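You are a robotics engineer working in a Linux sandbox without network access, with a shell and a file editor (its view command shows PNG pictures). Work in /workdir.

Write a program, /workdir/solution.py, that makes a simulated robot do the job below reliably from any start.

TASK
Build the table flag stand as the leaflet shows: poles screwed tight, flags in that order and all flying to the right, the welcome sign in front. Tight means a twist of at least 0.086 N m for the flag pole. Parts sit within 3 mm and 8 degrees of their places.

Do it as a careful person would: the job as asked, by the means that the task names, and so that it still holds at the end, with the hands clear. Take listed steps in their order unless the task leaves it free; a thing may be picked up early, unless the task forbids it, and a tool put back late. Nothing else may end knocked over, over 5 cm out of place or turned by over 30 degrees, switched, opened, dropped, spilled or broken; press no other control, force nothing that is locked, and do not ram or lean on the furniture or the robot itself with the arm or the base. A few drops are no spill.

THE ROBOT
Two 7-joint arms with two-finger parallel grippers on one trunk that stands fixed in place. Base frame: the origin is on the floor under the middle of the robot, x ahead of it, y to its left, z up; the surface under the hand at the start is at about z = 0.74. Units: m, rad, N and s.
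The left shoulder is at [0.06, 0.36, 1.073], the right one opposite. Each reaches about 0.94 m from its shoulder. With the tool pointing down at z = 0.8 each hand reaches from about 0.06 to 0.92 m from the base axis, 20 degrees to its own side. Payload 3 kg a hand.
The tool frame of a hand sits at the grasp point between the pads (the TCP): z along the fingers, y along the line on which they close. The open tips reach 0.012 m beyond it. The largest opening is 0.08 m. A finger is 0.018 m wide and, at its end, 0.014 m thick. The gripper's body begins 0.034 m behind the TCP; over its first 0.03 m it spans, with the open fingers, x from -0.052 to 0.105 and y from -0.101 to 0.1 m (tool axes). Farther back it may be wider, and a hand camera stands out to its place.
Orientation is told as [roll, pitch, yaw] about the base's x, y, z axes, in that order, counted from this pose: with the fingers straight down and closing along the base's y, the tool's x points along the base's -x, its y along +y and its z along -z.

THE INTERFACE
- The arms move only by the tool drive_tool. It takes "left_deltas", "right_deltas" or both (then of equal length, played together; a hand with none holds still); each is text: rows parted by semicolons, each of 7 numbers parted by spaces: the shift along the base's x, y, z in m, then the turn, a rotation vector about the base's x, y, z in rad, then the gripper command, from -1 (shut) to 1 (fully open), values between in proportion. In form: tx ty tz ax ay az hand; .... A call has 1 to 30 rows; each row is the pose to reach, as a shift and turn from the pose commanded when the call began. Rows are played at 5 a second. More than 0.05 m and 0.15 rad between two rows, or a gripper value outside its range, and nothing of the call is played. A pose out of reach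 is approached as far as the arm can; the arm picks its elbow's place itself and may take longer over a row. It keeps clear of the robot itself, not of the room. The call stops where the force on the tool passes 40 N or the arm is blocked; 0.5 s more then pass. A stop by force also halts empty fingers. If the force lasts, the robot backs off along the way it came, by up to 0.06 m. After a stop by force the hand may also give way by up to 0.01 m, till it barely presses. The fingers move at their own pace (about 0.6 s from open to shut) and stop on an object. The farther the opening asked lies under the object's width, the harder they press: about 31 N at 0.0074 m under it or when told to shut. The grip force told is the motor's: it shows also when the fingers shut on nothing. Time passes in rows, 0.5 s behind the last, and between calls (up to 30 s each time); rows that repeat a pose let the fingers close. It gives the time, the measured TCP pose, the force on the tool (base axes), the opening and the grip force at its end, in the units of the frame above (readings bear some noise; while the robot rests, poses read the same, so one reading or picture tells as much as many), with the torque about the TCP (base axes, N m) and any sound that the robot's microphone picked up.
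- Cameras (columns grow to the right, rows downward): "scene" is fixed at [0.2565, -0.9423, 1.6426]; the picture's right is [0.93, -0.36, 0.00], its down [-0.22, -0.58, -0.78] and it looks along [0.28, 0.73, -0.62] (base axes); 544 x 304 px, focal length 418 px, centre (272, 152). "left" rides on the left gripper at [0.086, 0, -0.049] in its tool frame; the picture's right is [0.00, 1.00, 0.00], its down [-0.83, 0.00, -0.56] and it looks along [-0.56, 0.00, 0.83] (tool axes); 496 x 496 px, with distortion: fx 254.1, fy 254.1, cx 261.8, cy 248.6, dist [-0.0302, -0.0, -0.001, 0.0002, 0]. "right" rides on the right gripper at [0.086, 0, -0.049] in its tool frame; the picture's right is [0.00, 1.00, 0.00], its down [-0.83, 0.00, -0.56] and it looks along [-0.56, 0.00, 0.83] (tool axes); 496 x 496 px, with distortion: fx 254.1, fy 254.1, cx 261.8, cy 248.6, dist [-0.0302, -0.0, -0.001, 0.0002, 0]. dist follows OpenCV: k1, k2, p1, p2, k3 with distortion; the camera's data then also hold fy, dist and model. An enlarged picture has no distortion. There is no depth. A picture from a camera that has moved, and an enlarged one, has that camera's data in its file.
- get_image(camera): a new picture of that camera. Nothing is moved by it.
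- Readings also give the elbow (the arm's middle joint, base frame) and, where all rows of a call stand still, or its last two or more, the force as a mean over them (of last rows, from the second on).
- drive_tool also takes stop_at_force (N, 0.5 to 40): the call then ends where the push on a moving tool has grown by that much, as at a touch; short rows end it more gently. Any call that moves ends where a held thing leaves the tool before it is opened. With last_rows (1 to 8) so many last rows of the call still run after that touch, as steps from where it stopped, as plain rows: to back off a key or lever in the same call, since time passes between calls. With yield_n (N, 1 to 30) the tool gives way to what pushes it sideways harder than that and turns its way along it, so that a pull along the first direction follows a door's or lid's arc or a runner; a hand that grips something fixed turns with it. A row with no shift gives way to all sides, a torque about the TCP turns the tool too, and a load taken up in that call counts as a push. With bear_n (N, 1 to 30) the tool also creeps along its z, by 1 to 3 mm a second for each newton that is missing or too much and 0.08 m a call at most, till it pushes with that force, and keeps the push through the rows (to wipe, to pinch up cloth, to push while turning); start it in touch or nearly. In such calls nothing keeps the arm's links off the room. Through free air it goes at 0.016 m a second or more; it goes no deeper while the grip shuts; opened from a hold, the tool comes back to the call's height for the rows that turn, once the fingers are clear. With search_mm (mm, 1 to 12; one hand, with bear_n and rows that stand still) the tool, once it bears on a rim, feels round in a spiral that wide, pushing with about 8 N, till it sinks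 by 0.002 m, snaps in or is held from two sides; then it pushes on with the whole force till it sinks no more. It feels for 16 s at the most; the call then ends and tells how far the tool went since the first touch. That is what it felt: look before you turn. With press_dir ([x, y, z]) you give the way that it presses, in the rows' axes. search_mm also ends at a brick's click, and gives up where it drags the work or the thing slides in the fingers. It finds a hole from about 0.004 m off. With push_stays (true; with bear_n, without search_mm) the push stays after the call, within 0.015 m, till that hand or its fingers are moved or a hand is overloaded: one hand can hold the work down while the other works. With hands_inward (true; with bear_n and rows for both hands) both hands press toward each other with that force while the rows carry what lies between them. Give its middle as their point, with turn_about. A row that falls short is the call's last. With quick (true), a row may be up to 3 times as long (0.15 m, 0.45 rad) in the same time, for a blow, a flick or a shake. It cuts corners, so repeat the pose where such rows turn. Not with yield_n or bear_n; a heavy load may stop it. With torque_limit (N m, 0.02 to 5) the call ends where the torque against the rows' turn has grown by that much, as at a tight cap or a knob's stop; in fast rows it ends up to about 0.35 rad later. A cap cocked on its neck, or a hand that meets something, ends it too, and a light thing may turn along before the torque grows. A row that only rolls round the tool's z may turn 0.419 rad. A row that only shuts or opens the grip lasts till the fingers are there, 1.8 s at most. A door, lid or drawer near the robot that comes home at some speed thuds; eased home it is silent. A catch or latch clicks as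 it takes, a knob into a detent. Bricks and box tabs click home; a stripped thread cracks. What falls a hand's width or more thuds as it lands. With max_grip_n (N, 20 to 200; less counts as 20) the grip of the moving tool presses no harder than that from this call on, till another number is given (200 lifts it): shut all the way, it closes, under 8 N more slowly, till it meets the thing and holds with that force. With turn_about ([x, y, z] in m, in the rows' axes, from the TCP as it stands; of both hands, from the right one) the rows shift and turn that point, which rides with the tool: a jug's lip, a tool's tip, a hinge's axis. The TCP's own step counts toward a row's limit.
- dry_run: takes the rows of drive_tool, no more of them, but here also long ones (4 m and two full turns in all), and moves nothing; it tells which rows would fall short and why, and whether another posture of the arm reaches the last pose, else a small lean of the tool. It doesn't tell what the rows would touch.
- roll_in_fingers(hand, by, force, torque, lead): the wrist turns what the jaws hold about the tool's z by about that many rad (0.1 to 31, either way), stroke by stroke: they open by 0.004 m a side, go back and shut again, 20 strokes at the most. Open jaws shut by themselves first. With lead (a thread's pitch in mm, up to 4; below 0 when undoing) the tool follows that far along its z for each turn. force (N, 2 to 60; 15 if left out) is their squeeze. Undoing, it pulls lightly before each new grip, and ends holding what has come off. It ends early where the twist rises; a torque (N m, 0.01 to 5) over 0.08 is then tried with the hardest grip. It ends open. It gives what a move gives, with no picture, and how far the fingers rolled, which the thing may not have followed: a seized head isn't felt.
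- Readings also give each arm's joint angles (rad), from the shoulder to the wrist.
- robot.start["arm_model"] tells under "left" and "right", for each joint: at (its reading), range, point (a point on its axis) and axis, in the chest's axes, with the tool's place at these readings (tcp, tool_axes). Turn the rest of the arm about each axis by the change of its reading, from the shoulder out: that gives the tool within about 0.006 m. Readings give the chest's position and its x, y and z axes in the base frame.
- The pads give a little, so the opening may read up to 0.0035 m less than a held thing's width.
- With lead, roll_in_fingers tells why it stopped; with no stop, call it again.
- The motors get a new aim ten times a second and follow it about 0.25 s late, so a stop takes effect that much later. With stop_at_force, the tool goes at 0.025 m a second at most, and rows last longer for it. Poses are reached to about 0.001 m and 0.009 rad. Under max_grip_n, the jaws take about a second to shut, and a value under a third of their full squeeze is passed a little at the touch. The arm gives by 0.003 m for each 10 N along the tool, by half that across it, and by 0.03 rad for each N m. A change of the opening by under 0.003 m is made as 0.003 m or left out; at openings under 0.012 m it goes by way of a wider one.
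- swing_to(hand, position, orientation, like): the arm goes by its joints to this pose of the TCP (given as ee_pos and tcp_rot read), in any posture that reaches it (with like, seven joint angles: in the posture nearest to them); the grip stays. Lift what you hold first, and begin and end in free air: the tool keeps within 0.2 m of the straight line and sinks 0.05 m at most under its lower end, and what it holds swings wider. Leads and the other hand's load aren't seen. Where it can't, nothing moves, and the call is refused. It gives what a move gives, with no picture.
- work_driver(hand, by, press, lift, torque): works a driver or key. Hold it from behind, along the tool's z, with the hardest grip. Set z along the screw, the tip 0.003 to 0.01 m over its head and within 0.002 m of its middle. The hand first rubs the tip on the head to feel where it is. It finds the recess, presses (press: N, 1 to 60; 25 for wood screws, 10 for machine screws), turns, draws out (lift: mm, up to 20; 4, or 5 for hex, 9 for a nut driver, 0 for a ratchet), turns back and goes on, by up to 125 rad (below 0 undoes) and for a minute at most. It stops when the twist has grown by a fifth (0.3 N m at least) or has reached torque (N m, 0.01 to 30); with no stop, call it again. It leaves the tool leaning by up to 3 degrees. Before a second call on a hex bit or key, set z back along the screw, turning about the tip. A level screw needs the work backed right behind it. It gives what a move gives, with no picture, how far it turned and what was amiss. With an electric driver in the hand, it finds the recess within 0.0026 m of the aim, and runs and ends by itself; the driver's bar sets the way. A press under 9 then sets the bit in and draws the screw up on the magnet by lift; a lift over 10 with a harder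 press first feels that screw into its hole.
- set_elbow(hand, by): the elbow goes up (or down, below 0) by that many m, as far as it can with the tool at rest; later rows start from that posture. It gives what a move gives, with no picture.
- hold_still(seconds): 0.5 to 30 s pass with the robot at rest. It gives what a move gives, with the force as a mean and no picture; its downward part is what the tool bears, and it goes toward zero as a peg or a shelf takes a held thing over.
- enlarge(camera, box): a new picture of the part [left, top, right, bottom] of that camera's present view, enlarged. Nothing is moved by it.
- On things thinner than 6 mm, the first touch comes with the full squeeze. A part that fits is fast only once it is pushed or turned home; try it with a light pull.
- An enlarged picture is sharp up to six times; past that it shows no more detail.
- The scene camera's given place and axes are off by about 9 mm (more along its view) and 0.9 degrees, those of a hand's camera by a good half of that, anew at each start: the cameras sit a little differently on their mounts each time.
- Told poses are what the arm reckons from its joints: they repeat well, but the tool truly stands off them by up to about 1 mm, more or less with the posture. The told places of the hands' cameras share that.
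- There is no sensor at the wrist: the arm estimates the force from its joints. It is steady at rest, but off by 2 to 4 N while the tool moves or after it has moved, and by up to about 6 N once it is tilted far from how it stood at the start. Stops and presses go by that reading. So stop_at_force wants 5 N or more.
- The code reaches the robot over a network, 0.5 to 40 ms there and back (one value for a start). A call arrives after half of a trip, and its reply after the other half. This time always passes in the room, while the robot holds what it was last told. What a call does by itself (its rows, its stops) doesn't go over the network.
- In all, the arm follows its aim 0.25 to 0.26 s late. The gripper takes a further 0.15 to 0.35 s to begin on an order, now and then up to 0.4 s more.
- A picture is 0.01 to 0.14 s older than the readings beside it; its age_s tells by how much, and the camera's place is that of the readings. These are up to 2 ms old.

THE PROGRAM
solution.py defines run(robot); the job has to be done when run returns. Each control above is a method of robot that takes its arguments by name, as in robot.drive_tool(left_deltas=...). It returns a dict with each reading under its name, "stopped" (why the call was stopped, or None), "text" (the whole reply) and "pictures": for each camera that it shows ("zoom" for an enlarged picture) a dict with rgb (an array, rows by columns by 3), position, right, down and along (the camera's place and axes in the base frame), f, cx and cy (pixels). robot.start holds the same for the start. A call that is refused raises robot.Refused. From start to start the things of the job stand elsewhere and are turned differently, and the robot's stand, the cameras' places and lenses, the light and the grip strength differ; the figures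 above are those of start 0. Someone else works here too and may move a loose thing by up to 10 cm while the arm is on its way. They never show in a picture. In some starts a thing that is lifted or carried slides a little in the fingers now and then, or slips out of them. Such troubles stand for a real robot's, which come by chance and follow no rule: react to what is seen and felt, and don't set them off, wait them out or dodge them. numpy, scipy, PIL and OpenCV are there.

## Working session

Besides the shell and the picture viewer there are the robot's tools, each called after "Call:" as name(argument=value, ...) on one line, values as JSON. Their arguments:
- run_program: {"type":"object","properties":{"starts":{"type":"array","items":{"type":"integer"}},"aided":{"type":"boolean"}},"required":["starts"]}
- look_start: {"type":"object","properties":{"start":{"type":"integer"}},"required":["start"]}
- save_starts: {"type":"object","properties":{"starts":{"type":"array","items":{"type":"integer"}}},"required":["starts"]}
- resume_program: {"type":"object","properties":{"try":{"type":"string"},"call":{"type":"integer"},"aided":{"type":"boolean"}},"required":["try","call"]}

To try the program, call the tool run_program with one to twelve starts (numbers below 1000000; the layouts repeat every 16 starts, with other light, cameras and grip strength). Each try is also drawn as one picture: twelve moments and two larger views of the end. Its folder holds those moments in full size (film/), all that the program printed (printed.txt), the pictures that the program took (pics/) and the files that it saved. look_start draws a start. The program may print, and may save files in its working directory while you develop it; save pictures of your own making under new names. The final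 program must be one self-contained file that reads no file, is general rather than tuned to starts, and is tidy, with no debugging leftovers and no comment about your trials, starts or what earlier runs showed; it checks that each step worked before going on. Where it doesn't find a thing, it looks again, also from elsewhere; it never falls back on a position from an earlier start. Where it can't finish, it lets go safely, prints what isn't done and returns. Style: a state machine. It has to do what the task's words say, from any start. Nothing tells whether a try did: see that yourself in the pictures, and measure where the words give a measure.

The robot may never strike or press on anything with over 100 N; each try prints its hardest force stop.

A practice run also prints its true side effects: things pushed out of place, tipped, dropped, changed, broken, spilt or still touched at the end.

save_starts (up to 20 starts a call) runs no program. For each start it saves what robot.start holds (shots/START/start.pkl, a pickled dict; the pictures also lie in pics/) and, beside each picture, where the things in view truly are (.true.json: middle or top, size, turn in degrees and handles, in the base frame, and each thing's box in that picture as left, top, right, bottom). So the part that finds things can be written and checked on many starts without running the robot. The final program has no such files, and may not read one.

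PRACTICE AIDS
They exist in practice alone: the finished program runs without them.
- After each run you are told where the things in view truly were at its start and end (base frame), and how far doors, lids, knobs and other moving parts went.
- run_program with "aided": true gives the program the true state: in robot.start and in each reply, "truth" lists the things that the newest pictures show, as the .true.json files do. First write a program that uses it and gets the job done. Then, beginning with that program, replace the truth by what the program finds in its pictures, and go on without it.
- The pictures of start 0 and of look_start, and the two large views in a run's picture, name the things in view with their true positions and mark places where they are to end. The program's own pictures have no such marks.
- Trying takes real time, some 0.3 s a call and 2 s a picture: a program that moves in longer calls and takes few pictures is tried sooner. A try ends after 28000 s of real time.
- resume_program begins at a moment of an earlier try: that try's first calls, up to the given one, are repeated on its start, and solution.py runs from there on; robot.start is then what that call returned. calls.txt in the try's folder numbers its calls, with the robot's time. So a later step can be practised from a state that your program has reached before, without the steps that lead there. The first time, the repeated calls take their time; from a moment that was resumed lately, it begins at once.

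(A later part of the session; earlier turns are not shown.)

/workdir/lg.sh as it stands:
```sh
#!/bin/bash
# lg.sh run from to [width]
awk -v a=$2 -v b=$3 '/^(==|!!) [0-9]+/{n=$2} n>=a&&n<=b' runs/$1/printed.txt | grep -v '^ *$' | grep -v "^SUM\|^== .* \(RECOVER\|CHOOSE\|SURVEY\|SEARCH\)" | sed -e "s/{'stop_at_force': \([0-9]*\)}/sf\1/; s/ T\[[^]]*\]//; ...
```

```bash
cd /workdir && cat src/h_plan.py
```

```text
# ------------------------------------------------------------------ planning
# A grip is the pose of the tool in the frame of the part that it holds.

YAWS = np.radians(np.arange(0, 360, 15))
WIDE = {"rosette": 50 * MM, "pole": 26 * MM, "flag": 24 * MM, "finial": 32 * MM, "sign": 14 * MM}
CRUISE = TABLE + 0.26       # whatever is above this height passes over everything
SHUT_TIPS = skin([brick((-9, 9), (-14, 14), (-12, 12))], 2 * MM)
EASY = 2.0                  # an effort below this leaves room to spare


def grip_for(kind, yaw=0.0, pitch=0.0, along=0.0):
    tips = 12 * MM * math.cos(pitch) + 9 * MM * abs(math.sin(pitch))
    height = {"rosette": tips + 2 * MM, "pole": POLE_LENGTH - 16 * MM, "flag": FLAG_HEIGHT - 9 * MM,
              "finial": BALL_HEIGHT, "sign": SIGN_HEIGHT - 1 * MM}[kind]
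    return Pose([along, 0, height], tool_frame(yaw, pitch))


def fitting_grips(kind):
    """The upright grips in which a part can be fitted."""
    return [grip_for(kind, yaw) for yaw in ((0,) if kind in ROUND else (0, math.pi))]


def fetching_grips(kind):
    """Grips that only serve to bring a part nearer: leaning ones, and those off the middle of a flat part."""
    pitches = np.radians([0, 15, 25, 35, 45, -15, -25])
    if kind in ROUND:
        return [grip_for(kind, 0, pitch) for pitch in pitches]
    offsets = (0, 0.03, 0.05, 0.07) if kind == "flag" else (0, 0.02, 0.04, -0.02, -0.04)
    return [grip_for(kind, *way).raised(4 * MM) for way in itertools.product((0, math.pi), pitches, offsets)]


def deepened(grip):
    """A grip on a plate at several depths, each after the effort of what it lacks; a deep one bears a slide."""
    return [(40 * (0.018 - depth), grip.raised(-depth)) for depth in MM * np.array([18, 12, 6, 0])]


def holds(kind, pose, grip):
    """The poses in which the tool can hold a part that has this pose; a round part may be turned."""
    return [spun(pose, yaw) @ grip for yaw in (YAWS if kind in ROUND else (0,))]


def overhead(arm, pose, hang):
    """Where the tool cruises above a pose, with something that hangs this far below it."""
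    return arm.pulled_in(Pose(at_height(pose.p, max(pose.p[2], CRUISE + hang)), pose.R))


def column(arm, pose, rise=0.05, hang=0.06):
    """Some of the poses on the way down to a pose, whose last part is plumb."""
    low = pose.raised(rise)
    way = overhead(arm, low, hang).p - low.p
    return [pose, pose.raised(rise / 2), low] + [low.shifted(share * way) for share in (0.2, 0.45, 0.7)]


def cheapest(rated, nothing=(math.inf, None)):
    return min(rated, key=lambda item: item[0], default=nothing)


def easiest(arm, poses, opening, points, rise=0.05):
    """Of some poses of the tool, the one that is easiest to come down to, after its effort."""
    return cheapest((effort(arm, column(arm, pose, rise), opening, points), pose) for pose in poses if arm.slack(pose) > 0)


def withdrawn(pose, distance):
    """A leaning tool's pose, drawn back on the level."""
    return pose.shifted(-distance * unit(at_height(pose.R[:, 2], 0)))


def pushing(flag_pose, axes, lever_arm, gap):
    """The pose in which the tips of shut fingers leave a gap to the back of a flag's panel, at its top."""
    tips = SHUT_TIPS @ axes.T @ flag_pose.R
    height = -9 * MM - tips[:, 2].min()
    return Pose(flag_pose([lever_arm, gap - tips[tips[:, 2] + height < 2 * MM, 1].min(), FLAG_HEIGHT + height]), axes)


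def backed(pose, distance):
    """A tool's pose, drawn back along its fingers."""
    return pose @ Pose([0, 0, -distance])


# The flags leave no room for an upright hand over the slot.  So the sign goes into the slot's mouth
# leaning to the front, and the finger that it then rests on raises it until it drops in.
SIGN_LEAN = math.radians(44)
LEANING_SIGN = Pose([0, 1.6 * MM, -1.5 * MM], turn([SIGN_LEAN, 0, 0]))


def righting(slot, grip):
    """The poses in which the front one of the open fingers raises the leaning sign."""
    tip = np.array([0, -math.copysign(WIDE["sign"] / 2, grip.R[1, 1]), 12 * MM])
    poses = []
    for share in np.linspace(0, 1, 19):
        sign = slot @ Pose(LEANING_SIGN.p * (1, 1 - share, 1), turn([(1 - share) * SIGN_LEAN, 0, 0]))
        axes = slot.R @ turn([SIGN_LEAN + share * math.radians(9), 0, 0]) @ grip.R
        poses.append(Pose(sign([grip.p[0], -1.5 * MM, (23 + 5 * math.sqrt(share)) * MM]) - axes @ tip, axes))
    return poses


# A part that has fallen over is pinched wherever there is room.  Mostly the other hand then has to take it over.
PINCH_ROOM = 10 * MM        # by how much the fingers open wider than the part
HEAVINESS = {"pole": 25.0, "sign": 10.0}    # the effort for each metre that a part's middle lies beside its grip
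SHUT_FINGERS = skin(box_pieces(finger_boxes(0.0)), 3 * MM)
FINE_SKINS = {kind: skin(SHAPES[kind], 2.5 * MM) for kind in STEPS}


def pinches(thing):
    """Where a part can be pinched: a point, the line on which the fingers close, and its width there (mm)."""
    _, through, along = np.eye(3)
    if thing.kind == "flag":
        return ([((0, 0, z), through, 11.3) for z in (9, 28, 47)] + [((x, 0, 28), along, 56) for x in (0, 5)]
                + [((x, 0, z), through, 1.4) for x, z in ((30, 8), (55, 8), (30, 48), (55, 48), *itertools.product((77, 86), (8, 28, 48)))])
    if thing.kind == "sign":
        return [((x, 0, z), line, width) for x in (-48, -25, 0, 25, 48)
                for z, line, width in ((7, through, 3), (18, along, 36), (29, through, 3))]
    rings = {"rosette": [(5, 34)], "finial": [(1.5, 13.2), (22.8, 16)],
             "pole": [(15, 16), (45, 11.8), (60, 11.8), (75, 11.8), (90, 11.8), (105, 11.8), (169, 5.6)]}
    level = math.atan2(thing.pose.R[2, 1], thing.pose.R[2, 0])
    return [((0, 0, z), yawed(level + angle) @ through, width)
            for z, width in rings[thing.kind] for angle in (0, 0.3, -0.3, 0.8, -0.8, 1.57)]


def pinching_grips(thing, points):
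    """Grips on a part as it lies, as deep as the points round it allow, each with the part's width and the depth it lacks."""
    down, points = -thing.pose.R[2], points[np.linalg.norm(points - thing.points.mean(0), axis=1) < 0.17]
    for (point, line, width), angle in itertools.product(pinches(thing), np.radians([0, 12, -12, 25, -25, 38, -38, 50, -50])):
        along = turn(angle * line) @ unit(down - (down @ line) * line + 1e-9)
        if along @ down < 0.55:
            continue
        for lack in MM * np.array([0, 3, 6, 8] + [10.5] * (thing.kind == "sign")):
            grip = backed(Pose(MM * np.array(point), np.c_[np.cross(line, along), line, along]), lack)
            if box_gap(thing.pose @ backed(grip, 1.5 * MM), finger_boxes(width * MM + PINCH_ROOM), points) > 0.5 * MM:
                if box_gap(grip, finger_boxes((width + 1.6) * MM), FINE_SKINS[thing.kind], -1) > 0:
                    yield from ((spun(grip, yaw), width * MM, lack) for yaw in (0, math.pi))
                break


def lever(kind, pose, grip):
    """The effort of holding a part in a pose against its weight."""
    return HEAVINESS.get(kind, 3.0) * flat_distance(pose(probes(kind)[0]), pose(grip.p))


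def stands(grip):
    """Whether a part can be stood on the table in this grip."""
    return grip.R[2, 2] < -0.67 and box_gap(grip, hand_boxes(0.03), floor=0.0) > 0.8 * MM


def plumb(grip):
    """Whether a part can be fitted in this grip."""
    return grip.R[2, 2] < -0.99 and np.linalg.norm(grip.p[:2]) < 5 * MM


def taking_grips(kind, grip, width, room):
    """The grips in which a second hand can take over a part with so much room to spare, after their effort."""
    hand, rated = grip(skin(box_pieces(hand_boxes(width + PINCH_ROOM)) + box_pieces(finger_boxes(width)))), []
    for take, rise in itertools.product(fitting_grips(kind) + fetching_grips(kind), (0, 6 * MM * (kind == "finial"))):
        for pose in holds(kind, ORIGIN, backed(take, rise)):
            if -0.87 < pose.R[:, 2] @ grip.R[:, 2] < 0.65:
                gap = min(box_gap(backed(pose, back), hand_boxes(WIDE[kind]), hand, -1) for back in (0, 0.02, 0.05))
                if gap > room:
                    rated.append((2 * math.exp(-gap / 0.008) + 0.7 * (not plumb(take)) + pose.lean / 2 + 10 * abs(take.p[0]), pose))
    return sorted(rated, key=lambda item: item[0])


def flattened(thing):
    """A fallen part's pose, turned about its middle until it lies flat."""
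    up, middle = thing.pose.R[2], probes(thing.kind)[0]
    flat = unit(up * ((1, 1, 0) if thing.kind in ROUND else (0, 1, 0)) + 1e-9)
    axis = np.cross(flat, up)
    return thing.pose @ Pose(middle, turn(axis * math.atan2(np.linalg.norm(axis), flat @ up) / (np.linalg.norm(axis) + 1e-9))) @ Pose(-middle)


def footprint_depth(corners, points):
    """How far points lie inside the outline that some corners have, seen from above."""
    return -(np.c_[points[:, :2], np.ones(len(points))] @ ConvexHull(corners[:, :2]).equations.T).max(1)


def approach(arm, pose):
    """Some of the poses on the way to a pose, whose last part is along the fingers."""
    return [backed(pose, back) for back in (1.5 * MM, 0.015, 0.035)] + column(arm, backed(pose, 0.06), 0.0)[2:]


def push_starts(thing, ahead):
    """Poses in which shut fingers can begin to push a fallen part along, the plainest first.

    They stand just behind it, or just over the middle of a plate that lies flat, to drag it by its face.
    """
    middle, aside = thing.points.mean(0), np.cross(UP, ahead)
    leans = [np.zeros(3)] + [lean * yawed(heading) @ ahead for lean in (0.4, 0.75) for heading in YAWS[::3]]
    for lean, yaw in itertools.product(leans, YAWS[::6]):
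        axes = turn(lean) @ tool_frame(math.atan2(ahead[1], ahead[0]) + yaw)
        fingers = SHUT_FINGERS @ axes.T
        for offset, height in itertools.product(MM * np.array([0, 8, -8]), TABLE + MM * np.array([1, 17.5, 31.5, 45])):
            lane = thing.points[(np.abs((thing.points - middle) @ aside - offset) < 8 * MM) & (thing.points[:, 2] > height + MM)]
            if len(lane):
                level = height - fingers[:, 2].min()
                reach = (fingers[fingers[:, 2] + level < lane[:, 2].max() + 3 * MM] @ ahead).max()
                back = ((lane - middle) @ ahead).min() - reach - 5 * MM
                yield Pose(at_height(middle + offset * aside + back * ahead, level), axes)
        if thing.kind not in ROUND and abs(thing.pose.R[2, 1]) > 0.95:
            tips = fingers[fingers[:, 2] < fingers[:, 2].min() + MM].mean(0)
            yield Pose(thing.pose(thing.shape[-1].mean(0)) + 4 * MM * UP - tips, axes)


def meetings(giver, grip, take):
    """Poses of a part between the arms in which the two hands that hold it lean toward each other."""
    axis = np.cross(grip.R[:, 2], take.R[:, 2])
    axis, angle = unit(axis), math.acos(grip.R[:, 2] @ take.R[:, 2])
    for z, x, y, share, heading in itertools.product((0.89, 0.98), (0.45, 0.52, 0.4, 0.6), (0, 0.12, -0.12),
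                                                     (0.5, 0.75), (1.57, 1.1, 2.0)):
        down, ahead = turn(share * angle * axis) @ grip.R[:, 2], yawed(-giver.side * heading)[:, 0]
        axes = np.c_[np.cross(ahead, -UP), ahead, -UP] @ np.array([axis, np.cross(down, axis), down])
        yield Pose([x, y, z], axes) @ Pose(-(grip.p + take.p) / 2)


# How a part is to be taken.  It goes to its post, or only nearer if that is None;
# swing tells how far a flag has to be pushed round on its peg first.  For a fallen part,
# width tells how wide it is at the grasp, or end where the tool is to push it to.
Plan = collections.namedtuple("Plan", "cost arm thing grasp post swing width end", defaults=[None] * 7)
NO_PLAN = Plan(math.inf)


class Planner:
    def __init__(self, scene, arms):
        self.scene, self.arms = scene, arms

    def grasp(self, arm, thing, grip, points):
        """The easiest pose of the tool for taking a part, after its effort."""
        poses = holds(thing.kind, thing.pose, grip)
        for other in self.scene.fallen():       # it must not get between the fingers
            poses = [pose for pose in poses if box_gap(pose, finger_boxes(0.0), other.points) > MM]
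        return easiest(arm, poses, WIDE[thing.kind], points if thing.kind in ROUND else np.r_[points, thing.points])

    def delivery(self, arm, kind, grip, post, part=None):
        """The easiest pose of the tool with a part just over its seat, after its effort."""
        if kind == "sign":
            points = self.scene.points_later(part)
            leaning, poses = self.scene.slot @ LEANING_SIGN @ grip, righting(self.scene.slot, grip)
            cost = max(effort(arm, [leaning] + column(arm, backed(leaning, 0.06)), 3 * MM, points),
                       effort(arm, poses[::6] + column(arm, backed(poses[-1], 0.06)), WIDE[kind], points))
            return cost / 3, leaning
        points = self.scene.points(part, *self.scene.on_post(post))
        poses = holds(kind, self.scene.seat(kind, post).raised(3 * MM), grip)
        return easiest(arm, poses, WIDE[kind], points, ENTRIES[kind] - SEATS[kind] + 20 * MM)

    def carry(self, arm, thing, grip, goal):
        """A way to a pose on which a held part, which could fall, stays as low as the things near it allow; None if it has no room."""
        points, track = self.scene.points(thing), arm.line(arm.pose, goal, 0.025)
        near = KDTree([pose.p[:2] for pose in [arm.pose] + track]).query(points[:, :2])[0] < 0.12 + abs(grip.p[0])
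        hang = max(pose.p[2] - (pose @ grip.inverse())(SKINS[thing.kind])[:, 2].min() for pose in track)
        lowest = max(points[near, 2].max(initial=TABLE) + hang + 0.025, arm.pose.p[2], goal.p[2])
        for level in np.arange(lowest, CRUISE + hang, 0.04):
            first, last = (arm.pulled_in(Pose(at_height(pose.p, level), pose.R)) for pose in (arm.pose, goal))
            across = arm.line(first, last, 0.025)
            if effort(arm, across[1:-1:2] or across, arm.opening, points) < 1.5 * EASY:
                return arm.line(arm.pose, first, 0.025) + across + arm.line(last, goal, 0.025)
        return None

    def direct(self, things, post):
        """The best plan to take one of some like parts straight to a post."""
        plans, kind = [], things[0].kind
        for arm, grip in itertools.product(self.arms, fitting_grips(kind)):
            delivery = self.delivery(arm, kind, grip, post, things[0] if len(things) == 1 else None)[0]
            for thing in things if delivery < math.inf else ():
                cost, grasp = self.grasp(arm, thing, grip, self.scene.points(thing))
                # Parts far to the right go first, while there are posts that the right arm reaches.
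                first = 4 * (thing.pose.p[1] - min(other.pose.p[1] for other in things)) if kind != "pole" else 0.0
                plans.append(Plan(cost + delivery + min(first, 1.5), arm, thing, grasp, post))
        return cheapest(plans, NO_PLAN)

    def swings(self, thing):
        """The angles by which a flag in the rack can be swung toward the robot without striking anything."""
< truncated lines 272-278 >
...yaw - np.radians([20, 35, 50, 62, 74])):
            own = spun(thing.pose, swing).inverse()(points)
            if np.linalg.norm(own - np.clip(own, (0, 0, 0), (0.085, 0, FLAG_HEIGHT)), axis=1).min(initial=1) < 7 * MM:
                break
            free += [swing] if swing < -0.2 else []
        return free

    def fetch(self, things):
        """The best plan to bring one of some parts nearer."""
        plans = []
        for thing in things:
            points = self.scene.points(thing)
            for swing in [0.0] + self.swings(thing):
                swung, ways = Thing(thing.kind, spun(thing.pose, swing)), []
                for arm, grip in itertools.product(self.arms, fetching_grips(thing.kind)):
                    for lack, grip in deepened(grip) if thing.kind == "flag" and grip.p[0] else [(0.0, grip)]:
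                        cost, grasp = self.grasp(arm, swung, grip, points)
                        ways.append(Plan(cost + lack + 15 * abs(grip.p[0]) + 0.7 * bool(swing), arm, thing, grasp, None, swing))
                plans.append(cheapest(ways))
        for plan in sorted((plan for plan in plans if plan.cost < math.inf), key=lambda it: it.cost):
            if not plan.swing or self.swing_stroke(plan.thing, plan.swing)[0] < math.inf:
                return plan
        return NO_PLAN

    def next_move(self, things, post):
        """A plan that brings one of some standing parts to a post, or else nearer to it."""
        plan = self.direct(things, post) if things else NO_PLAN
        if plan.cost > 2 * EASY:
            fetch = self.fetch([thing for thing in things if not thing.fetched])
            if fetch.cost + 1.0 < plan.cost:
                return fetch
        return plan

    def post_for(self, arm, thing, grip):
        """A post that a held part can go to now, or None."""
        posts = self.scene.posts_for(thing) if thing.kind == self.scene.step and plumb(grip) else []
        return next((post for post in posts if self.delivery(arm, thing.kind, grip, post, thing)[0] < 2 * EASY), None)

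    def rescue(self, thing, others=None):
        """The best plan to pick up a part that has fallen over."""
        others, plans = self.scene.points(thing) if others is None else others, []
        points = np.r_[others, thing.points]
        for (grip, width, lack), arm in itertools.product(pinching_grips(thing, others), self.arms):
            grasp, weight = thing.pose @ grip, lever(thing.kind, thing.pose, grip)
            poses = approach(arm, grasp)
            cost = effort(arm, poses, width + PINCH_ROOM, points) if weight < 1.5 else math.inf
            if cost < math.inf:
                cost = max(cost, effort(arm, column(arm, poses[0])[1:], width, others))
                plans.append(Plan(cost + weight + 40 * lack + (not stands(grip)), arm, thing, grasp, width=width))
        for plan in sorted((plan for plan in plans if plan.cost < math.inf), key=lambda it: it.cost)[:40]:
            grip = thing.pose.inverse() @ plan.grasp
            if stands(grip) or taking_grips(thing.kind, grip, plan.width, 4 * MM):
                return plan
        return NO_PLAN

    def push_goals(self, thing, flat):
        """Where a fallen part can be pushed to on a straight way, the roomiest and nearest places first."""
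        scene, corners, rated = self.scene, flat.corners, []
        props = [other for other in scene.things if footprint_depth(np.r_[corners, thing.corners], other.points).max() > -2 * MM]
        others, walls, level = scene.points(thing), scene.points(*props), corners[:, 2].min()
        walls = walls[(walls[:, 2] > level + 4 * MM) & (walls[:, 2] < level + 0.05)]
        length_axis = flat.pose.R[:, 2 if thing.kind in ROUND else 0]
        for heading, length in itertools.product(YAWS, (0.03, 0.06, 0.09, 0.12, 0.15)):
            shift = length * yawed(heading) @ unit(at_height(length_axis, 0))
            midway, there = (scene.laid(thing.kind, flat.pose.shifted(share * shift)) for share in (0.5, 1))
            middle, above = there.points.mean(0), others[others[:, 2] > there.corners[:, 2].min() + 4 * MM]
            if (middle[0] > scene.front + 0.07 and abs(middle[1]) < 0.5 and max(midway.top, there.top) < flat.top + MM
                    and footprint_depth(np.r_[corners, corners + shift], walls).max() < MM
                    and footprint_depth(there.corners, above).max() < 0):
                room = np.linalg.norm(above[:, :2] - middle[:2], axis=1) + ramp(above[:, 2] - middle[2], 0.04, 0.0) * 0.04
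                rated.append((8 * length + 15 * max(middle[0] - 0.68, 0) - 40 * min(room.min(), 0.11), there))
        return sorted(rated, key=lambda item: item[0])

    def push(self, thing):
        """The best plan to push a fallen part to where it can be picked up."""
        others, flat = self.scene.points(thing), self.scene.laid(thing.kind, flattened(thing))
        points, plans = np.r_[others, thing.points], []
        for rating, there in self.push_goals(thing, flat)[:24]:
            way, ways = at_height(there.pose.p - flat.pose.p, 0), []
            for start in push_starts(thing, unit(way)):
                if box_gap(backed(start, 1.5 * MM), hand_boxes(0.0), points[np.linalg.norm(points - start.p, axis=1) < 0.17]) > MM:
                    end = start.shifted(way + 5 * MM * unit(way))
                    course = [start.shifted(share * way) for share in np.linspace(0.15, 0.85, 6)]
                    ways += [(cost + effort(arm, approach(arm, start), 0.0, points), arm, thing, start, end) for arm in self.arms
                             if (cost := effort(arm, course + approach(arm, end), 0.0, others)) < math.inf]
                if sum(it[0] < math.inf for it in ways) > 8:
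                    break
            if (best := cheapest(ways))[0] < math.inf:
                cost = best[0] / 2 + rating / 2 + min(self.rescue(there, others).cost, 10.0)
                plans.append(Plan(cost, *best[1:4], end=best[4]))
            if len(plans) > 3:
                break
        return cheapest(plans, NO_PLAN)

    def hand_over(self, giver, taker, thing, grip):
        """The pose in which a held part is offered to the other hand, and that hand's grip."""
        points, width, kind = self.scene.points(thing), giver.opening, thing.kind
        hand, room = skin(box_pieces(hand_boxes(width)), 10 * MM), KDTree(points)
        best = math.inf, None, None
        for rating, take in taking_grips(kind, grip, width, MM)[:6]:
            for rank, pose in enumerate(meetings(giver, grip, take)):
                offer, grasp, own = pose @ grip, pose @ take, pose(SKINS[kind])
                cost = rating + 0.01 * rank + lever(kind, pose, take) / 2
                if cost + 1.2 > best[0] or own[:, 2].min() < TABLE + 0.03 or room.query(own)[0].min() < 0.03:
                    continue
                cost += effort(giver, column(giver, offer) + [backed(offer, 0.08), backed(offer, 0.15)], width, points)
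                if cost < best[0]:
                    cost += effort(taker, [grasp @ Pose([0, y, -0.06]) for y in (-0.025, 0.025)]
                                   + column(taker, backed(grasp, 0.15)), WIDE[kind], np.r_[points, offer(hand)])
                    best = cheapest([best, (cost + effort(taker, [grasp], WIDE[kind], points) / 4, pose, take)])
        if best[0] == math.inf:
            raise Trouble(f"the {kind} can't be handed over")
        return best[1:]

    def hemmed_in(self):
        """The parts that the erected poles and their flags would keep the arms from."""
        def blocked(thing):
            grips = fitting_grips("finial") if thing.kind == "finial" else fetching_grips("sign")
            points = self.scene.points_later(thing)
            return all(self.grasp(arm, thing, grip, points)[0] > EASY for arm in self.arms for grip in grips)

        return [thing for thing in self.scene.at_hand("finial", "sign") if not thing.fetched and blocked(thing)]

    def free_spots(self, thing):
        """Places on the bare table between the arms, the best first."""
        points = np.concatenate([self.scene.points(thing), self.scene.points_later(thing)])[:, :2]
        spots = [np.array([x, y, TABLE]) for x in np.arange(0.35, 0.72, 0.03) for y in np.arange(-0.3, 0.40, 0.03)]
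        rooms = [np.linalg.norm(points - spot[:2], axis=1).min() for spot in spots]
        order = np.argsort([abs(spot[1]) + max(0.5 * (spot[0] - 0.42), 2.5 * (0.42 - spot[0])) - 3 * min(room, 0.08)
                            for spot, room in zip(spots, rooms)])
        return [spots[k] for k in order if rooms[k] > 0.04]

    def put_down(self, arm, thing, grip):
        """The pose in which a held part is best left on the table, to go on from there with ease."""
        kind, now = thing.kind, self.scene.points(thing)
        then = self.scene.points_later(thing) if kind in ("finial", "sign") else now
        takers = [(taker, taking) for taker in self.arms for taking in fitting_grips(kind)]
        if kind not in ROUND:
            post = self.scene.posts_for(thing)[0]
            takers = [way for way in takers if self.delivery(way[0], kind, way[1], post, thing)[0] < 1.5 * EASY]
        best = math.inf, None
        for spot in self.free_spots(thing)[:60]:
            poses = [spun(Pose(spot), yaw) for yaw in YAWS]
            rated = [(easiest(arm, [pose @ grip], WIDE[kind], now)[0], pose) for pose in poses]
            for cost, pose in sorted(rated, key=lambda item: item[0])[:1 if kind in ROUND else 8]:
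                there = Thing(kind, pose)
                inland, room = there.points[:, 0].min() - self.scene.front, KDTree(now).query(there.points)[0].min()
                if cost < best[0] and room > 0.02 and inland > 0.025:
                    onward = [self.grasp(taker, there, taking, then)[0] for taker, taking in takers]
                    cost = max(cost - 0.5, (max if kind in ROUND else min)(onward, default=9))
                    cramped = ramp(room, 0.045, 0.02) if kind == "sign" else 0.0    # it may fall over
                    best = cheapest([best, (cost + cramped + ramp(inland, 0.065, 0.025), pose)])
            if best[0] < EASY:
                break
        if best[1] is None:
            raise Trouble(f"there is no room to put a {kind} down")
        return best[1]

    def lay_down(self, arm, thing, grip):
        """A pose of the upright tool just over the table, where there is room for the held part to fall over."""
        points = self.scene.points(thing)
        for spot in self.free_spots(thing):
            poses = [Pose(spot + 0.02 * UP, tool_frame(yaw)) for yaw in YAWS]
            poses = [pose for pose in poses if (own := (pose @ grip.inverse())(SKINS[thing.kind]))[:, 0].min() > self.scene.front + 0.04
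                     and KDTree(points[:, :2]).query(own[:, :2])[0].min() > 0.025]
            cost, pose = easiest(arm, poses, arm.opening + 2 * PINCH_ROOM, points)
            if cost < 1.5 * EASY:
                return pose
        raise Trouble(f"there is no room to lay a {thing.kind} down")

    def swing_stroke(self, flag, swing):
        """The arm that pushes a flag round on its peg and its poses, after their effort; the tool straightens on the way."""
        points, starts, rated = self.scene.points(flag), [], []
        for arm, yaw, pitch, lever_arm in itertools.product(self.arms, np.radians(np.arange(0, 360, 7.5)),
                                                            np.radians([0, 15, 25, 35, -15, -22, -28, -35]), (0.06, 0.072)):
            start = pushing(flag.pose, tool_frame(yaw, pitch), lever_arm, 5 * MM)
            starts.append((easiest(arm, [start], 0.0, np.r_[points, flag.points])[0], arm, start, yaw, pitch, lever_arm))
        for cost, arm, start, yaw, pitch, lever_arm in sorted(starts, key=lambda item: item[0])[:40]:
            for straightening in (0.0, 0.5, 0.8) if cost < math.inf else ():
                poses = [pushing(spun(flag.pose, share * swing), tool_frame(yaw, pitch * (1 - share * straightening)), lever_arm, 0.0)
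                         for share in np.linspace(0, 1, 13)]
                rated.append((cost + effort(arm, poses[4:12:4] + column(arm, poses[-1]), 0.0, points), arm, [start] + poses))
        return cheapest(rated, (math.inf, None, None))

    def viewpoint(self, part):
        """An arm, and a pose from which it can look at a mounted part."""
        points, rated = self.scene.points(), []
        for arm, grip in itertools.product(self.arms, fitting_grips(part.kind)):
            if part.kind == "sign":
                poses = [backed(self.scene.slot @ LEANING_SIGN @ grip, 0.06)]
            else:
                poses = holds(part.kind, self.scene.seat(part.kind, part.post).raised(0.065), grip)
            rated.append((*easiest(arm, poses, WIDE[part.kind], points, 0.0), arm))
        cost, pose, arm = cheapest(rated)
        if cost == math.inf:
            raise Trouble(f"no arm can look at the {part.kind}")
        return arm, pose

    def regrasp(self, part):
        """An arm, and the pose in which it can take hold of a mounted part; a flag is taken by its panel."""
        points, seat, rated = self.scene.points(*self.scene.on_post(part.post)), self.scene.seat(part.kind, part.post), []
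        for arm, grip in itertools.product(self.arms, fitting_grips(part.kind)):
            if part.kind == "flag":
                grip = grip.shifted([0.05, 0, 11 * MM])
                cost = effort(arm, column(arm, part.pose @ grip) + [seat @ grip], WIDE["flag"], self.scene.points(part))
                rated.append((cost, part.pose @ grip, arm))
            else:
                rated.append((*self.grasp(arm, part, grip, points), arm))
        cost, pose, arm = cheapest(rated)
        if cost == math.inf:
            raise Trouble(f"no arm can take hold of the {part.kind}")
        return arm, pose

    def wrench_strokes(self, pole):
        """Arms and their tightening strokes, the easiest first.

        The tool leans far enough for its body to pass the pole's tip, with its camera below or above.
        """
        point, points = pole.pose.p + (SHOULDER_HEIGHT - 12 * MM) * UP, self.scene.points(pole)
        rated = []
        for arm, side, (yaw, pitch) in itertools.product(self.arms, np.radians(np.arange(-130, 131, 10)), ((0, -1.1), (math.pi, 1.35))):
            stroke = [Pose(point, tool_frame(arm.azimuth(point) + side + yaw - angle, pitch)) for angle in np.arange(0, 0.41, 0.05)]
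            if max(arm.wrung(pose, math.pi) for pose in stroke[::4]) < 2.7:
                cost = effort(arm, stroke[::4] + column(arm, withdrawn(stroke[0], 0.06)), 30 * MM, points)
                cost += 5 * ramp(max(map(arm.forearm_roll, stroke[::4])), 2.4, 3.0) + 0.2 * abs(side)
                rated.append((cost + 0.5 * min(flat_distance(arm.pose.p, point), 0.3), arm, stroke))
        return [(arm, stroke) for cost, arm, stroke in sorted(rated, key=lambda item: item[0]) if cost < math.inf]
```

```bash
cd /workdir && ls runs/052_start80/job_* && ./lg.sh 052_start80 200 340 220 | head -80
```

```text
runs/052_start80/job_000.pkl
runs/052_start80/job_028.pkl
runs/052_start80/job_078.pkl
runs/052_start80/job_086.pkl
runs/052_start80/job_098.pkl
runs/052_start80/job_1000.pkl
runs/052_start80/job_1040.pkl
runs/052_start80/job_1080.pkl
runs/052_start80/job_110.pkl
runs/052_start80/job_1120.pkl
runs/052_start80/job_1160.pkl
runs/052_start80/job_122.pkl
runs/052_start80/job_1224.pkl
runs/052_start80/job_1264.pkl
runs/052_start80/job_131.pkl
runs/052_start80/job_146.pkl
runs/052_start80/job_156.pkl
runs/052_start80/job_168.pkl
runs/052_start80/job_179.pkl
runs/052_start80/job_187.pkl
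runs/052_start80/job_198.pkl
runs/052_start80/job_208.pkl
runs/052_start80/job_217.pkl
runs/052_start80/job_218.pkl
runs/052_start80/job_221.pkl
runs/052_start80/job_261.pkl
runs/052_start80/job_271.pkl
runs/052_start80/job_282.pkl
runs/052_start80/job_293.pkl
runs/052_start80/job_309.pkl
runs/052_start80/job_326.pkl
runs/052_start80/job_337.pkl
runs/052_start80/job_343.pkl
runs/052_start80/job_345.pkl
runs/052_start80/job_372.pkl
runs/052_start80/job_387.pkl
runs/052_start80/job_397.pkl
runs/052_start80/job_410.pkl
runs/052_start80/job_425.pkl
runs/052_start80/job_434.pkl
runs/052_start80/job_450.pkl
runs/052_start80/job_467.pkl
runs/052_start80/job_478.pkl
runs/052_start80/job_493.pkl
runs/052_start80/job_503.pkl
runs/052_start80/job_514.pkl
runs/052_start80/job_522.pkl
runs/052_start80/job_537.pkl
runs/052_start80/job_546.pkl
runs/052_start80/job_553.pkl
runs/052_start80/job_566.pkl
runs/052_start80/job_573.pkl
runs/052_start80/job_585.pkl
runs/052_start80/job_594.pkl
runs/052_start80/job_601.pkl
runs/052_start80/job_613.pkl
runs/052_start80/job_620.pkl
runs/052_start80/job_642.pkl
runs/052_start80/job_655.pkl
runs/052_start80/job_671.pkl
runs/052_start80/job_682.pkl
runs/052_start80/job_696.pkl
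runs/052_start80/job_705.pkl
runs/052_start80/job_723.pkl
runs/052_start80/job_724.pkl
runs/052_start80/job_764.pkl
runs/052_start80/job_816.pkl
runs/052_start80/job_856.pkl
runs/052_start80/job_896.pkl
runs/052_start80/job_948.pkl
== 208 TAKE t352 w485 finial None left 0.6 [ 0.   0.  22.8] tilt 15  
  fit_212_28 q0.98 d[0.38 2.8  0.02] r[ 0. -0. -0.]
  #214 drive l n8 sf9 p[795.5, 73.1, 762.6] F[1.6, -2.6, 2.6] op31.9 g0  
  fit_217_29 q1.00 d[-0.21  0.23  0.58] r[7. 8. 0.]
== 217 PUT_DOWN t370 w504
  #218 drive l n22  p[632.4, -1.5, 856.6] F[1.0, -0.6, 1.0] op0.0 g27 stop11 held thing left the tool; 
!! 218 PUT_DOWN: the part has slipped out of the left hand ['put_down', 'travel', 'follow', 'play', 'call']
   text: ["left joints allow a turn about the tool's z of: [3.316, -3.491]", 'stop11 held thing left the tool; the commanded pose is now the measured one'] [[0.288, 0.625, 0.274, 1.829, 0.003, 0.564, -0.885], [-0.672, -0
  fit_261_30 q0.75 d[0.15 0.06 0.84] r[15. -6.  0.]
  fit_261_31 q0.39 d[-0.23 -0.43  1.26] r[-9.  6. -0.]
  fit_261_32 q0.76 d[0.01 0.01 0.01] r[-0. -1. -0.]
  fit_261_33 q0.38 d[0.13 0.31 0.1 ] r[12. -1.  0.]
  locate 261 finial [0.66 0.05 0.74] (array([0.66, 0.04, 0.75]), 85)
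   B finial  None [0.655, 0.058, 0.748] 110 lean 85 
== 261 TAKE t429 w584 sign None right 2.0 [ 0.  0. 39.] tilt 0  
  #269 drive r n5 sf9 p[729.1, -103.6, 784.6] F[0.7, -0.5, 0.8] op13.9 g0  
== 271 PUT_DOWN t454 w605
  #274 drive r n11 sf8 p[441.2, -89.7, 783.1] F[0.3, -0.4, -1.1] op2.0 g34  
  #275 drive r n6 sf8 p[441.4, -89.6, 778.8] F[0.0, -0.5, 2.7] op2.0 g34  
  #276 drive r n2 sf11 p[441.5, -89.5, 778.7] F[-1.0, -1.3, 7.0] op2.0 g34  
== 282 TAKE t474 w635 pole 3 left 0.3 [  0.   0. 169.] tilt 0  
  fit_288_34 q1.00 d[0.33 2.31 0.04] r[6. 5. 0.]
  #290 drive l n10 sf9 p[650.8, 403.7, 914.7] F[0.7, -0.2, 2.8] op26.1 g0  
  fit_293_35 q0.99 d[ 1.05 -0.99 -0.56] r[-6. -6.  0.]
== 293 FIT t499 w663
  fit_297_36 q0.97 d[-0.77  0.69  1.13] r[ 1.  2. -0.]
  fit_297_37 q0.98 d[ 0.17 -0.13 -0.  ] r[-0.  0. -0.]
  #302 drive l n8 sf7 p[605.6, -101.0, 951.7] F[0.1, -0.3, 1.2] op5.5 g34  
  #303 roll_ l n1 {'by': 31, 'force': 30, 'torque': 0.1, 'lead': 1.0} p[605.5, -100.7, 948.7] F[1.4, -0.6, 1.0] op12.5 g0  {'fingers rolled': 18.5, 'strokes': 7}
  #304 roll_ l n1 {'by': 31, 'force': 30, 'torque': 0.1, 'lead': 1.0} p[605.4, -100.7, 948.6] F[-0.1, -0.3, 0.1] op12.5 g0 the twist at the wrist rose to the torque asked for {'fingers rolled': 6.789, 'strokes': 5}
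== 306 CHECK t626 w924
  fit_309_38 q0.98 d[ 0.42 -0.79  0.57] r[ 0. -0.  0.]
check pole 3 0.6 0.0
== 309 TIGHTEN t629 w931
  fit_316_39 q0.96 d[-0.42  0.09 -1.17] r[-1.  4. -0.]
== 326 TAKE t663 w986 pole 2 left 0.3 [  0.   0. 169.] tilt 0  
  fit_332_40 q1.00 d[-0.75  1.07  0.05] r[-0.  9. -0.]
  #334 drive l n10 sf9 p[634.1, 335.8, 914.2] F[0.9, -1.5, 1.8] op25.5 g0  
  fit_337_41 q0.80 d[-6.07  1.39 -3.12] r[ 6. 35. -0.]
  fit_337_42 q0.81 d[-4.87  1.12 -0.39] r[ 5. 29.  0.]
  fit_337_43 q0.87 d[-1.84  0.46 -3.07] r[ 2. 10. -0.]
== 337 FIT t687 w1015
  fit_341_44 q0.85 d[ 3.41 -0.88 -7.46] r[ -4. -21.  -0.]
  fit_341_45 q0.89 d[ 4.42 -1.12 -4.1 ] r[ -6. -27.   0.]
  fit_341_46 q0.90 d[ 5.45 -1.36 -0.77] r[ -7. -33.   0.]
  fit_341_47 q0.98 d[-0.13  0.07 -0.  ] r[ 0. -0.  0.]
```

```bash
cd /workdir && cat src/g_scene.py src/f_room.py; cat t54.py; cat t16.py
```

```text
# ------------------------------------------------------------------ what stands where

SHAPES = {"base": BASE, "block": BLOCK, "rack": RACK, "stud": STUD, "peg": PEG,
          "rosette": ROSETTE, "pole": POLE, "flag": FLAG, "finial": FINIAL, "sign": SIGN}
FIXTURES = ("base", "block", "rack")
STEPS = ("rosette", "pole", "flag", "finial", "sign")      # in the leaflet's order
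ROUND = ("rosette", "pole", "finial")
SKINS = {kind: skin(shape, (10 if kind in FIXTURES else 6) * MM) for kind, shape in SHAPES.items()}

# Heights over the base's top: where a part's foot ends up, and the top of what it goes onto.
FINIAL_DEPTH = 12 * MM
SEATS = {"stud": 0.0, "rosette": 0.0, "pole": ROSETTE_HEIGHT, "flag": ROSETTE_HEIGHT + SHOULDER_HEIGHT,
         "finial": ROSETTE_HEIGHT + POLE_LENGTH - FINIAL_DEPTH}
ENTRIES = {"rosette": STUD_HEIGHT, "pole": STUD_HEIGHT, "flag": ROSETTE_HEIGHT + POLE_LENGTH,
           "finial": ROSETTE_HEIGHT + POLE_LENGTH}
POSTS = range(len(STUD_PLACES))
SLOT_POST = len(STUD_PLACES)


class Thing:
    """Something on the table, with the pose that it was last seen in."""

    def __init__(self, kind, pose, colour=None, post=None):
        self.kind, self.pose, self.colour = kind, pose, colour
        self.post = post        # once it is mounted: the number of its stud from the left, or SLOT_POST
        self.fetched = False    # whether it has been brought nearer
        self.done = False       # whether it has been found to sit as it should
        self.spun = 0.0         # how far a pole has been spun on its thread
        self.mends = 0          # how often it has been taken hold of again on its post
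        self.pushes = 0         # how often it has been pushed since it fell
        self.doubts = 0         # how often in a row it has been missed at its pose

    @property
    def shape(self):
        return SHAPES[self.kind]

    @property
    def pieces(self):
        return [self.pose(piece) for piece in self.shape]

    @property
    def points(self):
        return self.pose(SKINS[self.kind])

    @property
    def corners(self):
        return np.concatenate(self.pieces)

    @property
    def top(self):
        return self.corners[:, 2].max()

    @property
    def standing(self):
        return self.pose.R[2, 2] > 0.99

    def covers(self, points):
        """Whether points lie over a fixture."""
        own = self.pose.inverse()(points)[..., :2]
        return np.all((own > self.shape[0].min(0)[:2]) & (own < self.shape[0].max(0)[:2]), axis=-1)

    @property
    def feature(self):
        """What sets it off from its background."""
        return likeness(FLAG_TINTS[self.colour]) if self.colour else steel if self.kind == "sign" else brass

    @property
    def golden(self):
        return self.kind in ("stud", "rosette", "pole", "finial") or self.colour == "yellow"


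class Scene:
    def __init__(self):
        self.things = []
        self.clutter = np.zeros((0, 3))
        self.wall = np.zeros((0, 3))
        self.front = 0.0        # the near edge of the part of the table that is in use

    def find(self, kind, post=None):
        return next((thing for thing in self.things if (thing.kind, thing.post) == (kind, post)), None)

    def loose(self, *kinds):
        return [thing for thing in self.things if thing.kind in kinds and thing.post is None]

    def at_hand(self, *kinds):
        """The loose parts that are known to stand upright."""
        return [part for part in self.loose(*kinds) if part.standing and not part.doubts]

    def fallen(self):
        return [part for part in self.loose(*STEPS) if not part.standing and not part.doubts]

    def mounted(self, kind):
        return [thing for thing in self.things if thing.kind == kind and thing.post is not None]

    def on_post(self, post):
        return [thing for thing in self.things if thing.post == post]

    def shift_post(self, post, shift):
        """Moves a post with all that is on it, and lays the base under the posts anew."""
        for thing in self.on_post(post):
            thing.pose = thing.pose.shifted(at_height(shift, 0))
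        studs = np.array([self.find("stud", post).pose.p for post in POSTS])
        along = STUD_PLACES[:, 0] @ studs
        axes = yawed(math.atan2(along[1], along[0]))
        self.find("base").pose = Pose(studs.mean(0) - axes @ STUD_PLACES.mean(0), axes)

    def move_fixture(self, fixture, pose):
        """Moves a base, block or rack with all that stands on it."""
        shift = pose @ fixture.pose.inverse()
        for thing in [thing for thing in self.things if thing.kind not in FIXTURES and fixture.covers(thing.pose.p)] + [fixture]:
            thing.pose, thing.doubts = shift @ thing.pose, 0

    def empty_posts(self, kind):
        return [post for post in ([SLOT_POST] if kind == "sign" else POSTS) if not self.find(kind, post)]

    def posts_for(self, part):
        """The empty posts that a part may go to, from the right."""
        return [post for post in self.empty_posts(part.kind)[::-1] if part.kind != "flag" or FLAG_ORDER[post] == part.colour]

    def post_under(self, part):
        """The empty post that a part stands on or over, if any."""
        return next((post for post in self.posts_for(part) if part.kind == self.step and part.pose.R[2, 2] > 0.9
                     and flat_distance(part.pose.p, self.seat(part.kind, post).p) < 4 * MM), None)

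    def grounded(self, part):
        """A part's pose, set onto the floor if it stands near one; a pole over the block is in a hole, which hides its foot."""
        block, place = self.find("block"), part.pose.p
        if part.kind == "pole" and part.standing and block.covers(place):
            return Pose(at_height(min(block.pose(BLOCK_HOLES), key=lambda hole: flat_distance(hole, place)), BLOCK_FLOOR))
        gap = self.floor(place) - place[2]
        return part.pose.raised(gap) if part.standing and abs(gap) < 7 * MM else part.pose

    def peg_under(self, part):
        return next((peg for peg in self.loose("peg") if part.standing and flat_distance(part.pose.p, peg.pose.p) < 6 * MM), None)

    @property
    def step(self):
        """The kind of part whose turn it is; None when all are done."""
        return next((kind for kind in STEPS if self.empty_posts(kind) or not all(part.done for part in self.mounted(kind))), None)

    def seat(self, kind, post):
        """The pose that a part is to end in."""
        if kind == "sign":
            return self.slot.raised(-SLOT_DEPTH)
        return Pose(at_height(self.find("stud", post).pose.p, BASE_TOP + SEATS[kind]), self.find("base").pose.R)

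    def floor(self, point):
        """The height of the table or the fixture that is under a point."""
        return max([TABLE] + [fixture.top for fixture in self.loose(*FIXTURES) if fixture.covers(point)])

    def laid(self, kind, pose):
        """A part as it would rest on what is under its middle."""
        part = Thing(kind, pose)
        return Thing(kind, pose.raised(self.floor(part.points.mean(0)) - part.corners[:, 2].min()))

    @property
    def slot(self):
        return self.find("base").pose @ Pose(SLOT_PLACE)

    def points(self, *left_out):
        return np.concatenate([self.clutter, self.wall] + [thing.points for thing in self.things if thing not in left_out])

    def points_later(self, thing):
        """The points that will be there once the poles stand on the base and it is this thing's turn."""
        stand = [self.seat(kind, post)(SKINS[kind]) for kind in ("pole", "flag", "finial") for post in POSTS]
        return np.concatenate([self.points(thing, *self.loose(*STEPS[:STEPS.index(thing.kind)]))] + stand)


# ------------------------------------------------------------------ keeping clear

def skin(shape, spacing=6 * MM):
    """Points all over a shape's surface."""
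    points = []
    for piece in shape:
        for corners in piece[ConvexHull(piece, qhull_options="QJ").simplices]:
            count = math.ceil(np.linalg.norm(corners - np.roll(corners, 1, 0), axis=1).max() / spacing * 1.5)
            shares = np.array([(i, j, count - i - j) for i in range(count + 1) for j in range(count + 1 - i)]) / count
            points.append(shares @ corners)
    points = np.concatenate(points)
    points = points[np.argsort(-points[:, 2])]
    return points[np.unique(np.floor(points / spacing), axis=0, return_index=True)[1]]


BODY_BOXES = MM * np.array([[(-24, -101, -70), (24, 101, -34)], [(-31, -102, -135), (31, 102, -70)],
                            [(-52, -18, -90), (-20, 18, -41)], [(24, -9, -100), (75, 9, -55)],
                            [(70, -17, -88), (108, 17, -40)]])


def finger_boxes(opening):
    inner = opening / 2 / MM
    boxes = np.array([[(-9, inner, -12), (9, inner + 14, 12)], [(-11, inner, -34), (11, inner + 26, -12)]])
    return MM * np.concatenate([boxes, np.sort(boxes * (1, -1, 1), axis=1)])


def hand_boxes(opening):
    return np.concatenate([finger_boxes(opening), BODY_BOXES])


def box_pieces(boxes):
    return [brick(*box.T / MM) for box in boxes]


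def box_gap(pose, boxes, points=np.zeros((0, 3)), floor=TABLE):
    """The least distance from boxes in the tool's frame to the points and to the floor."""
    own = pose.inverse()(points)
    gap = min(np.linalg.norm(own - np.clip(own, low, high), axis=1).min(initial=1.0) for low, high in boxes)
    return min(gap, pose.p[2] + (boxes * pose.R[2]).min(1).sum(1).min() - floor)


def link_gap(arm, pose, points):
    """The least distance from the wrist and the forearm to the points."""
    wrist, forearm, elbow = arm.posture(pose)
    along = pose.R[:, 2]
    flange, fork = pose.p - HAND_LENGTH * along, wrist + 0.19 * forearm
    inward = arm.side * np.cross(unit(wrist - flange), along)
    rods = [(flange + 0.07 * along, flange - 0.04 * along, 0.048), (flange, wrist, 0.052), (fork, elbow, 0.062),
            (wrist + 0.082 * inward, fork + 0.035 * inward, 0.05), (wrist + 0.03 * inward, fork, 0.04)]
    gaps = []
    for a, b, radius in rods:
        share = np.clip((points - a) @ (b - a) / ((b - a) @ (b - a)), 0, 1)
        gaps.append(np.linalg.norm(points - a - share[:, None] * (b - a), axis=1).min(initial=1.0) - radius)
    return min(gaps)


def effort(arm, poses, opening, points):
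    """How awkward it is for an arm to take these poses among the points: the worst one counts, inf if it can't."""
    worst = 0.0
    twists = [arm.twist(pose) for pose in poses]
    slacks = [arm.slack(pose) for pose in poses]
    if min(slacks) < 0 or max(slacks) > 0.45 or max(abs(twist) for _, twist in twists) > 2.5:
        return math.inf
    for pose, (tilt, twist), slack in zip(poses, twists, slacks):
        near = points[np.linalg.norm(points - pose.p, axis=1) < 0.2]
        fingers = box_gap(pose, finger_boxes(opening), near)
        if fingers < 0.5 * MM:
            return math.inf
        links = link_gap(arm, pose, points[points[:, 2] > TABLE + 0.05])
        body = min(box_gap(pose, BODY_BOXES, near), links / 2 - 4 * MM)     # the arm picks its posture itself
        twist = max(abs(twist), arm.wrung(pose))
        if body < 3 * MM or twist > 2.6:
            return math.inf
        worst = max(worst, 3 * math.exp(-body / 0.012) + math.exp(-fingers / 0.005) + math.exp(-slack / 0.012)
                    + 0.04 * twist ** 2 + np.linalg.norm(tilt))
    return worst + sum(1.5 for pose in arm.shunned if flat_distance(pose.p, poses[0].p) < 0.07
                       and np.linalg.norm(turn_of(pose.R.T @ poses[0].R)) < 0.45)
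from t50 import *
def why(arm,poses,opening,points):
    o=[]
    for pose in poses:
        near = points[np.linalg.norm(points - pose.p, axis=1) < 0.2]
        o.append((box_gap(pose, finger_boxes(opening), near),box_gap(pose, BODY_BOXES, near),link_gap(arm, pose, points[points[:, 2] > TABLE + 0.05]),arm.slack(pose),-arm.slack(pose),-abs(arm.twist(pose)[1]),-abs(arm.wrung(pose))))
    m=np.min(o,0); return 'fing %.0f body %.0f link %.0f slack %.0f..%.0f twist %.1f wrung %.1f'%(*(m[:4]*1000),-m[4]*1000,-m[5],-m[6])
if __name__=='__main__':
  j=job('runs/044_start30/job_530.pkl'); sc=j.scene; pole=j.plan.thing
  point, points = pole.pose.p + (SHOULDER_HEIGHT - 12 * MM) * UP, sc.points(pole)
  for arm in j.arms:
    for side in np.radians(np.arange(-120, 121, 15)):
      stroke = [Pose(point, tool_frame(arm.azimuth(point) + side - angle, -1.1)) for angle in np.arange(0, 0.41, 0.05)]
      poses=stroke[::4] + column(arm, withdrawn(stroke[0], 0.06))
      print(arm.name,round(math.degrees(side)),'%.1f'%effort(arm,poses,30*MM,points),why(arm,poses,30*MM,points))
  for t in sc.things:
    if t.kind not in('stud','peg'): print(t.kind,t.colour,t.post,t.pose.p,round(math.degrees(t.pose.yaw)))
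from dev import *
exec(open('o_log.py').read().split('_fit=fit')[0]); exec('def dump'+open('o_log.py').read().split('def dump')[1].split('def checkpoint')[0])
def getfit(f):
    views,shape,guess,spread,reach,behind,pivot,name,cl=undump(pickle.load(open(f,'rb')))
    return views,shape,guess,(likeness(cl[0]) if cl else globals()[name]),spread,reach,behind,pivot
if __name__=='__main__':
  ims=[]
  for f in sorted(glob.glob('runs/02[12]_start4/fit_*.pkl')):
    a=list(getfit(f))
    if tuple(a[4])!=(2,0.3,2,30,30,0): continue
    o=[]
    for sp in ((2,0.3,2,30,30,0),(0.4,0.3,3,15,15,0),(0.2,0.2,3,8,8,0)):
        a[4]=sp; p,q=fit(*a); d=a[2].inverse()@p; o.append('q%.2f %s'%(q,d([0,0,0.0228])*1000-(0,0,22.8)))
    print(f[-14:],*o,sep='   ')
    ims.append(cv2.imread(f[:-3]+'jpg'))
  grid(ims,5,flip=False,sc=0.75)
```

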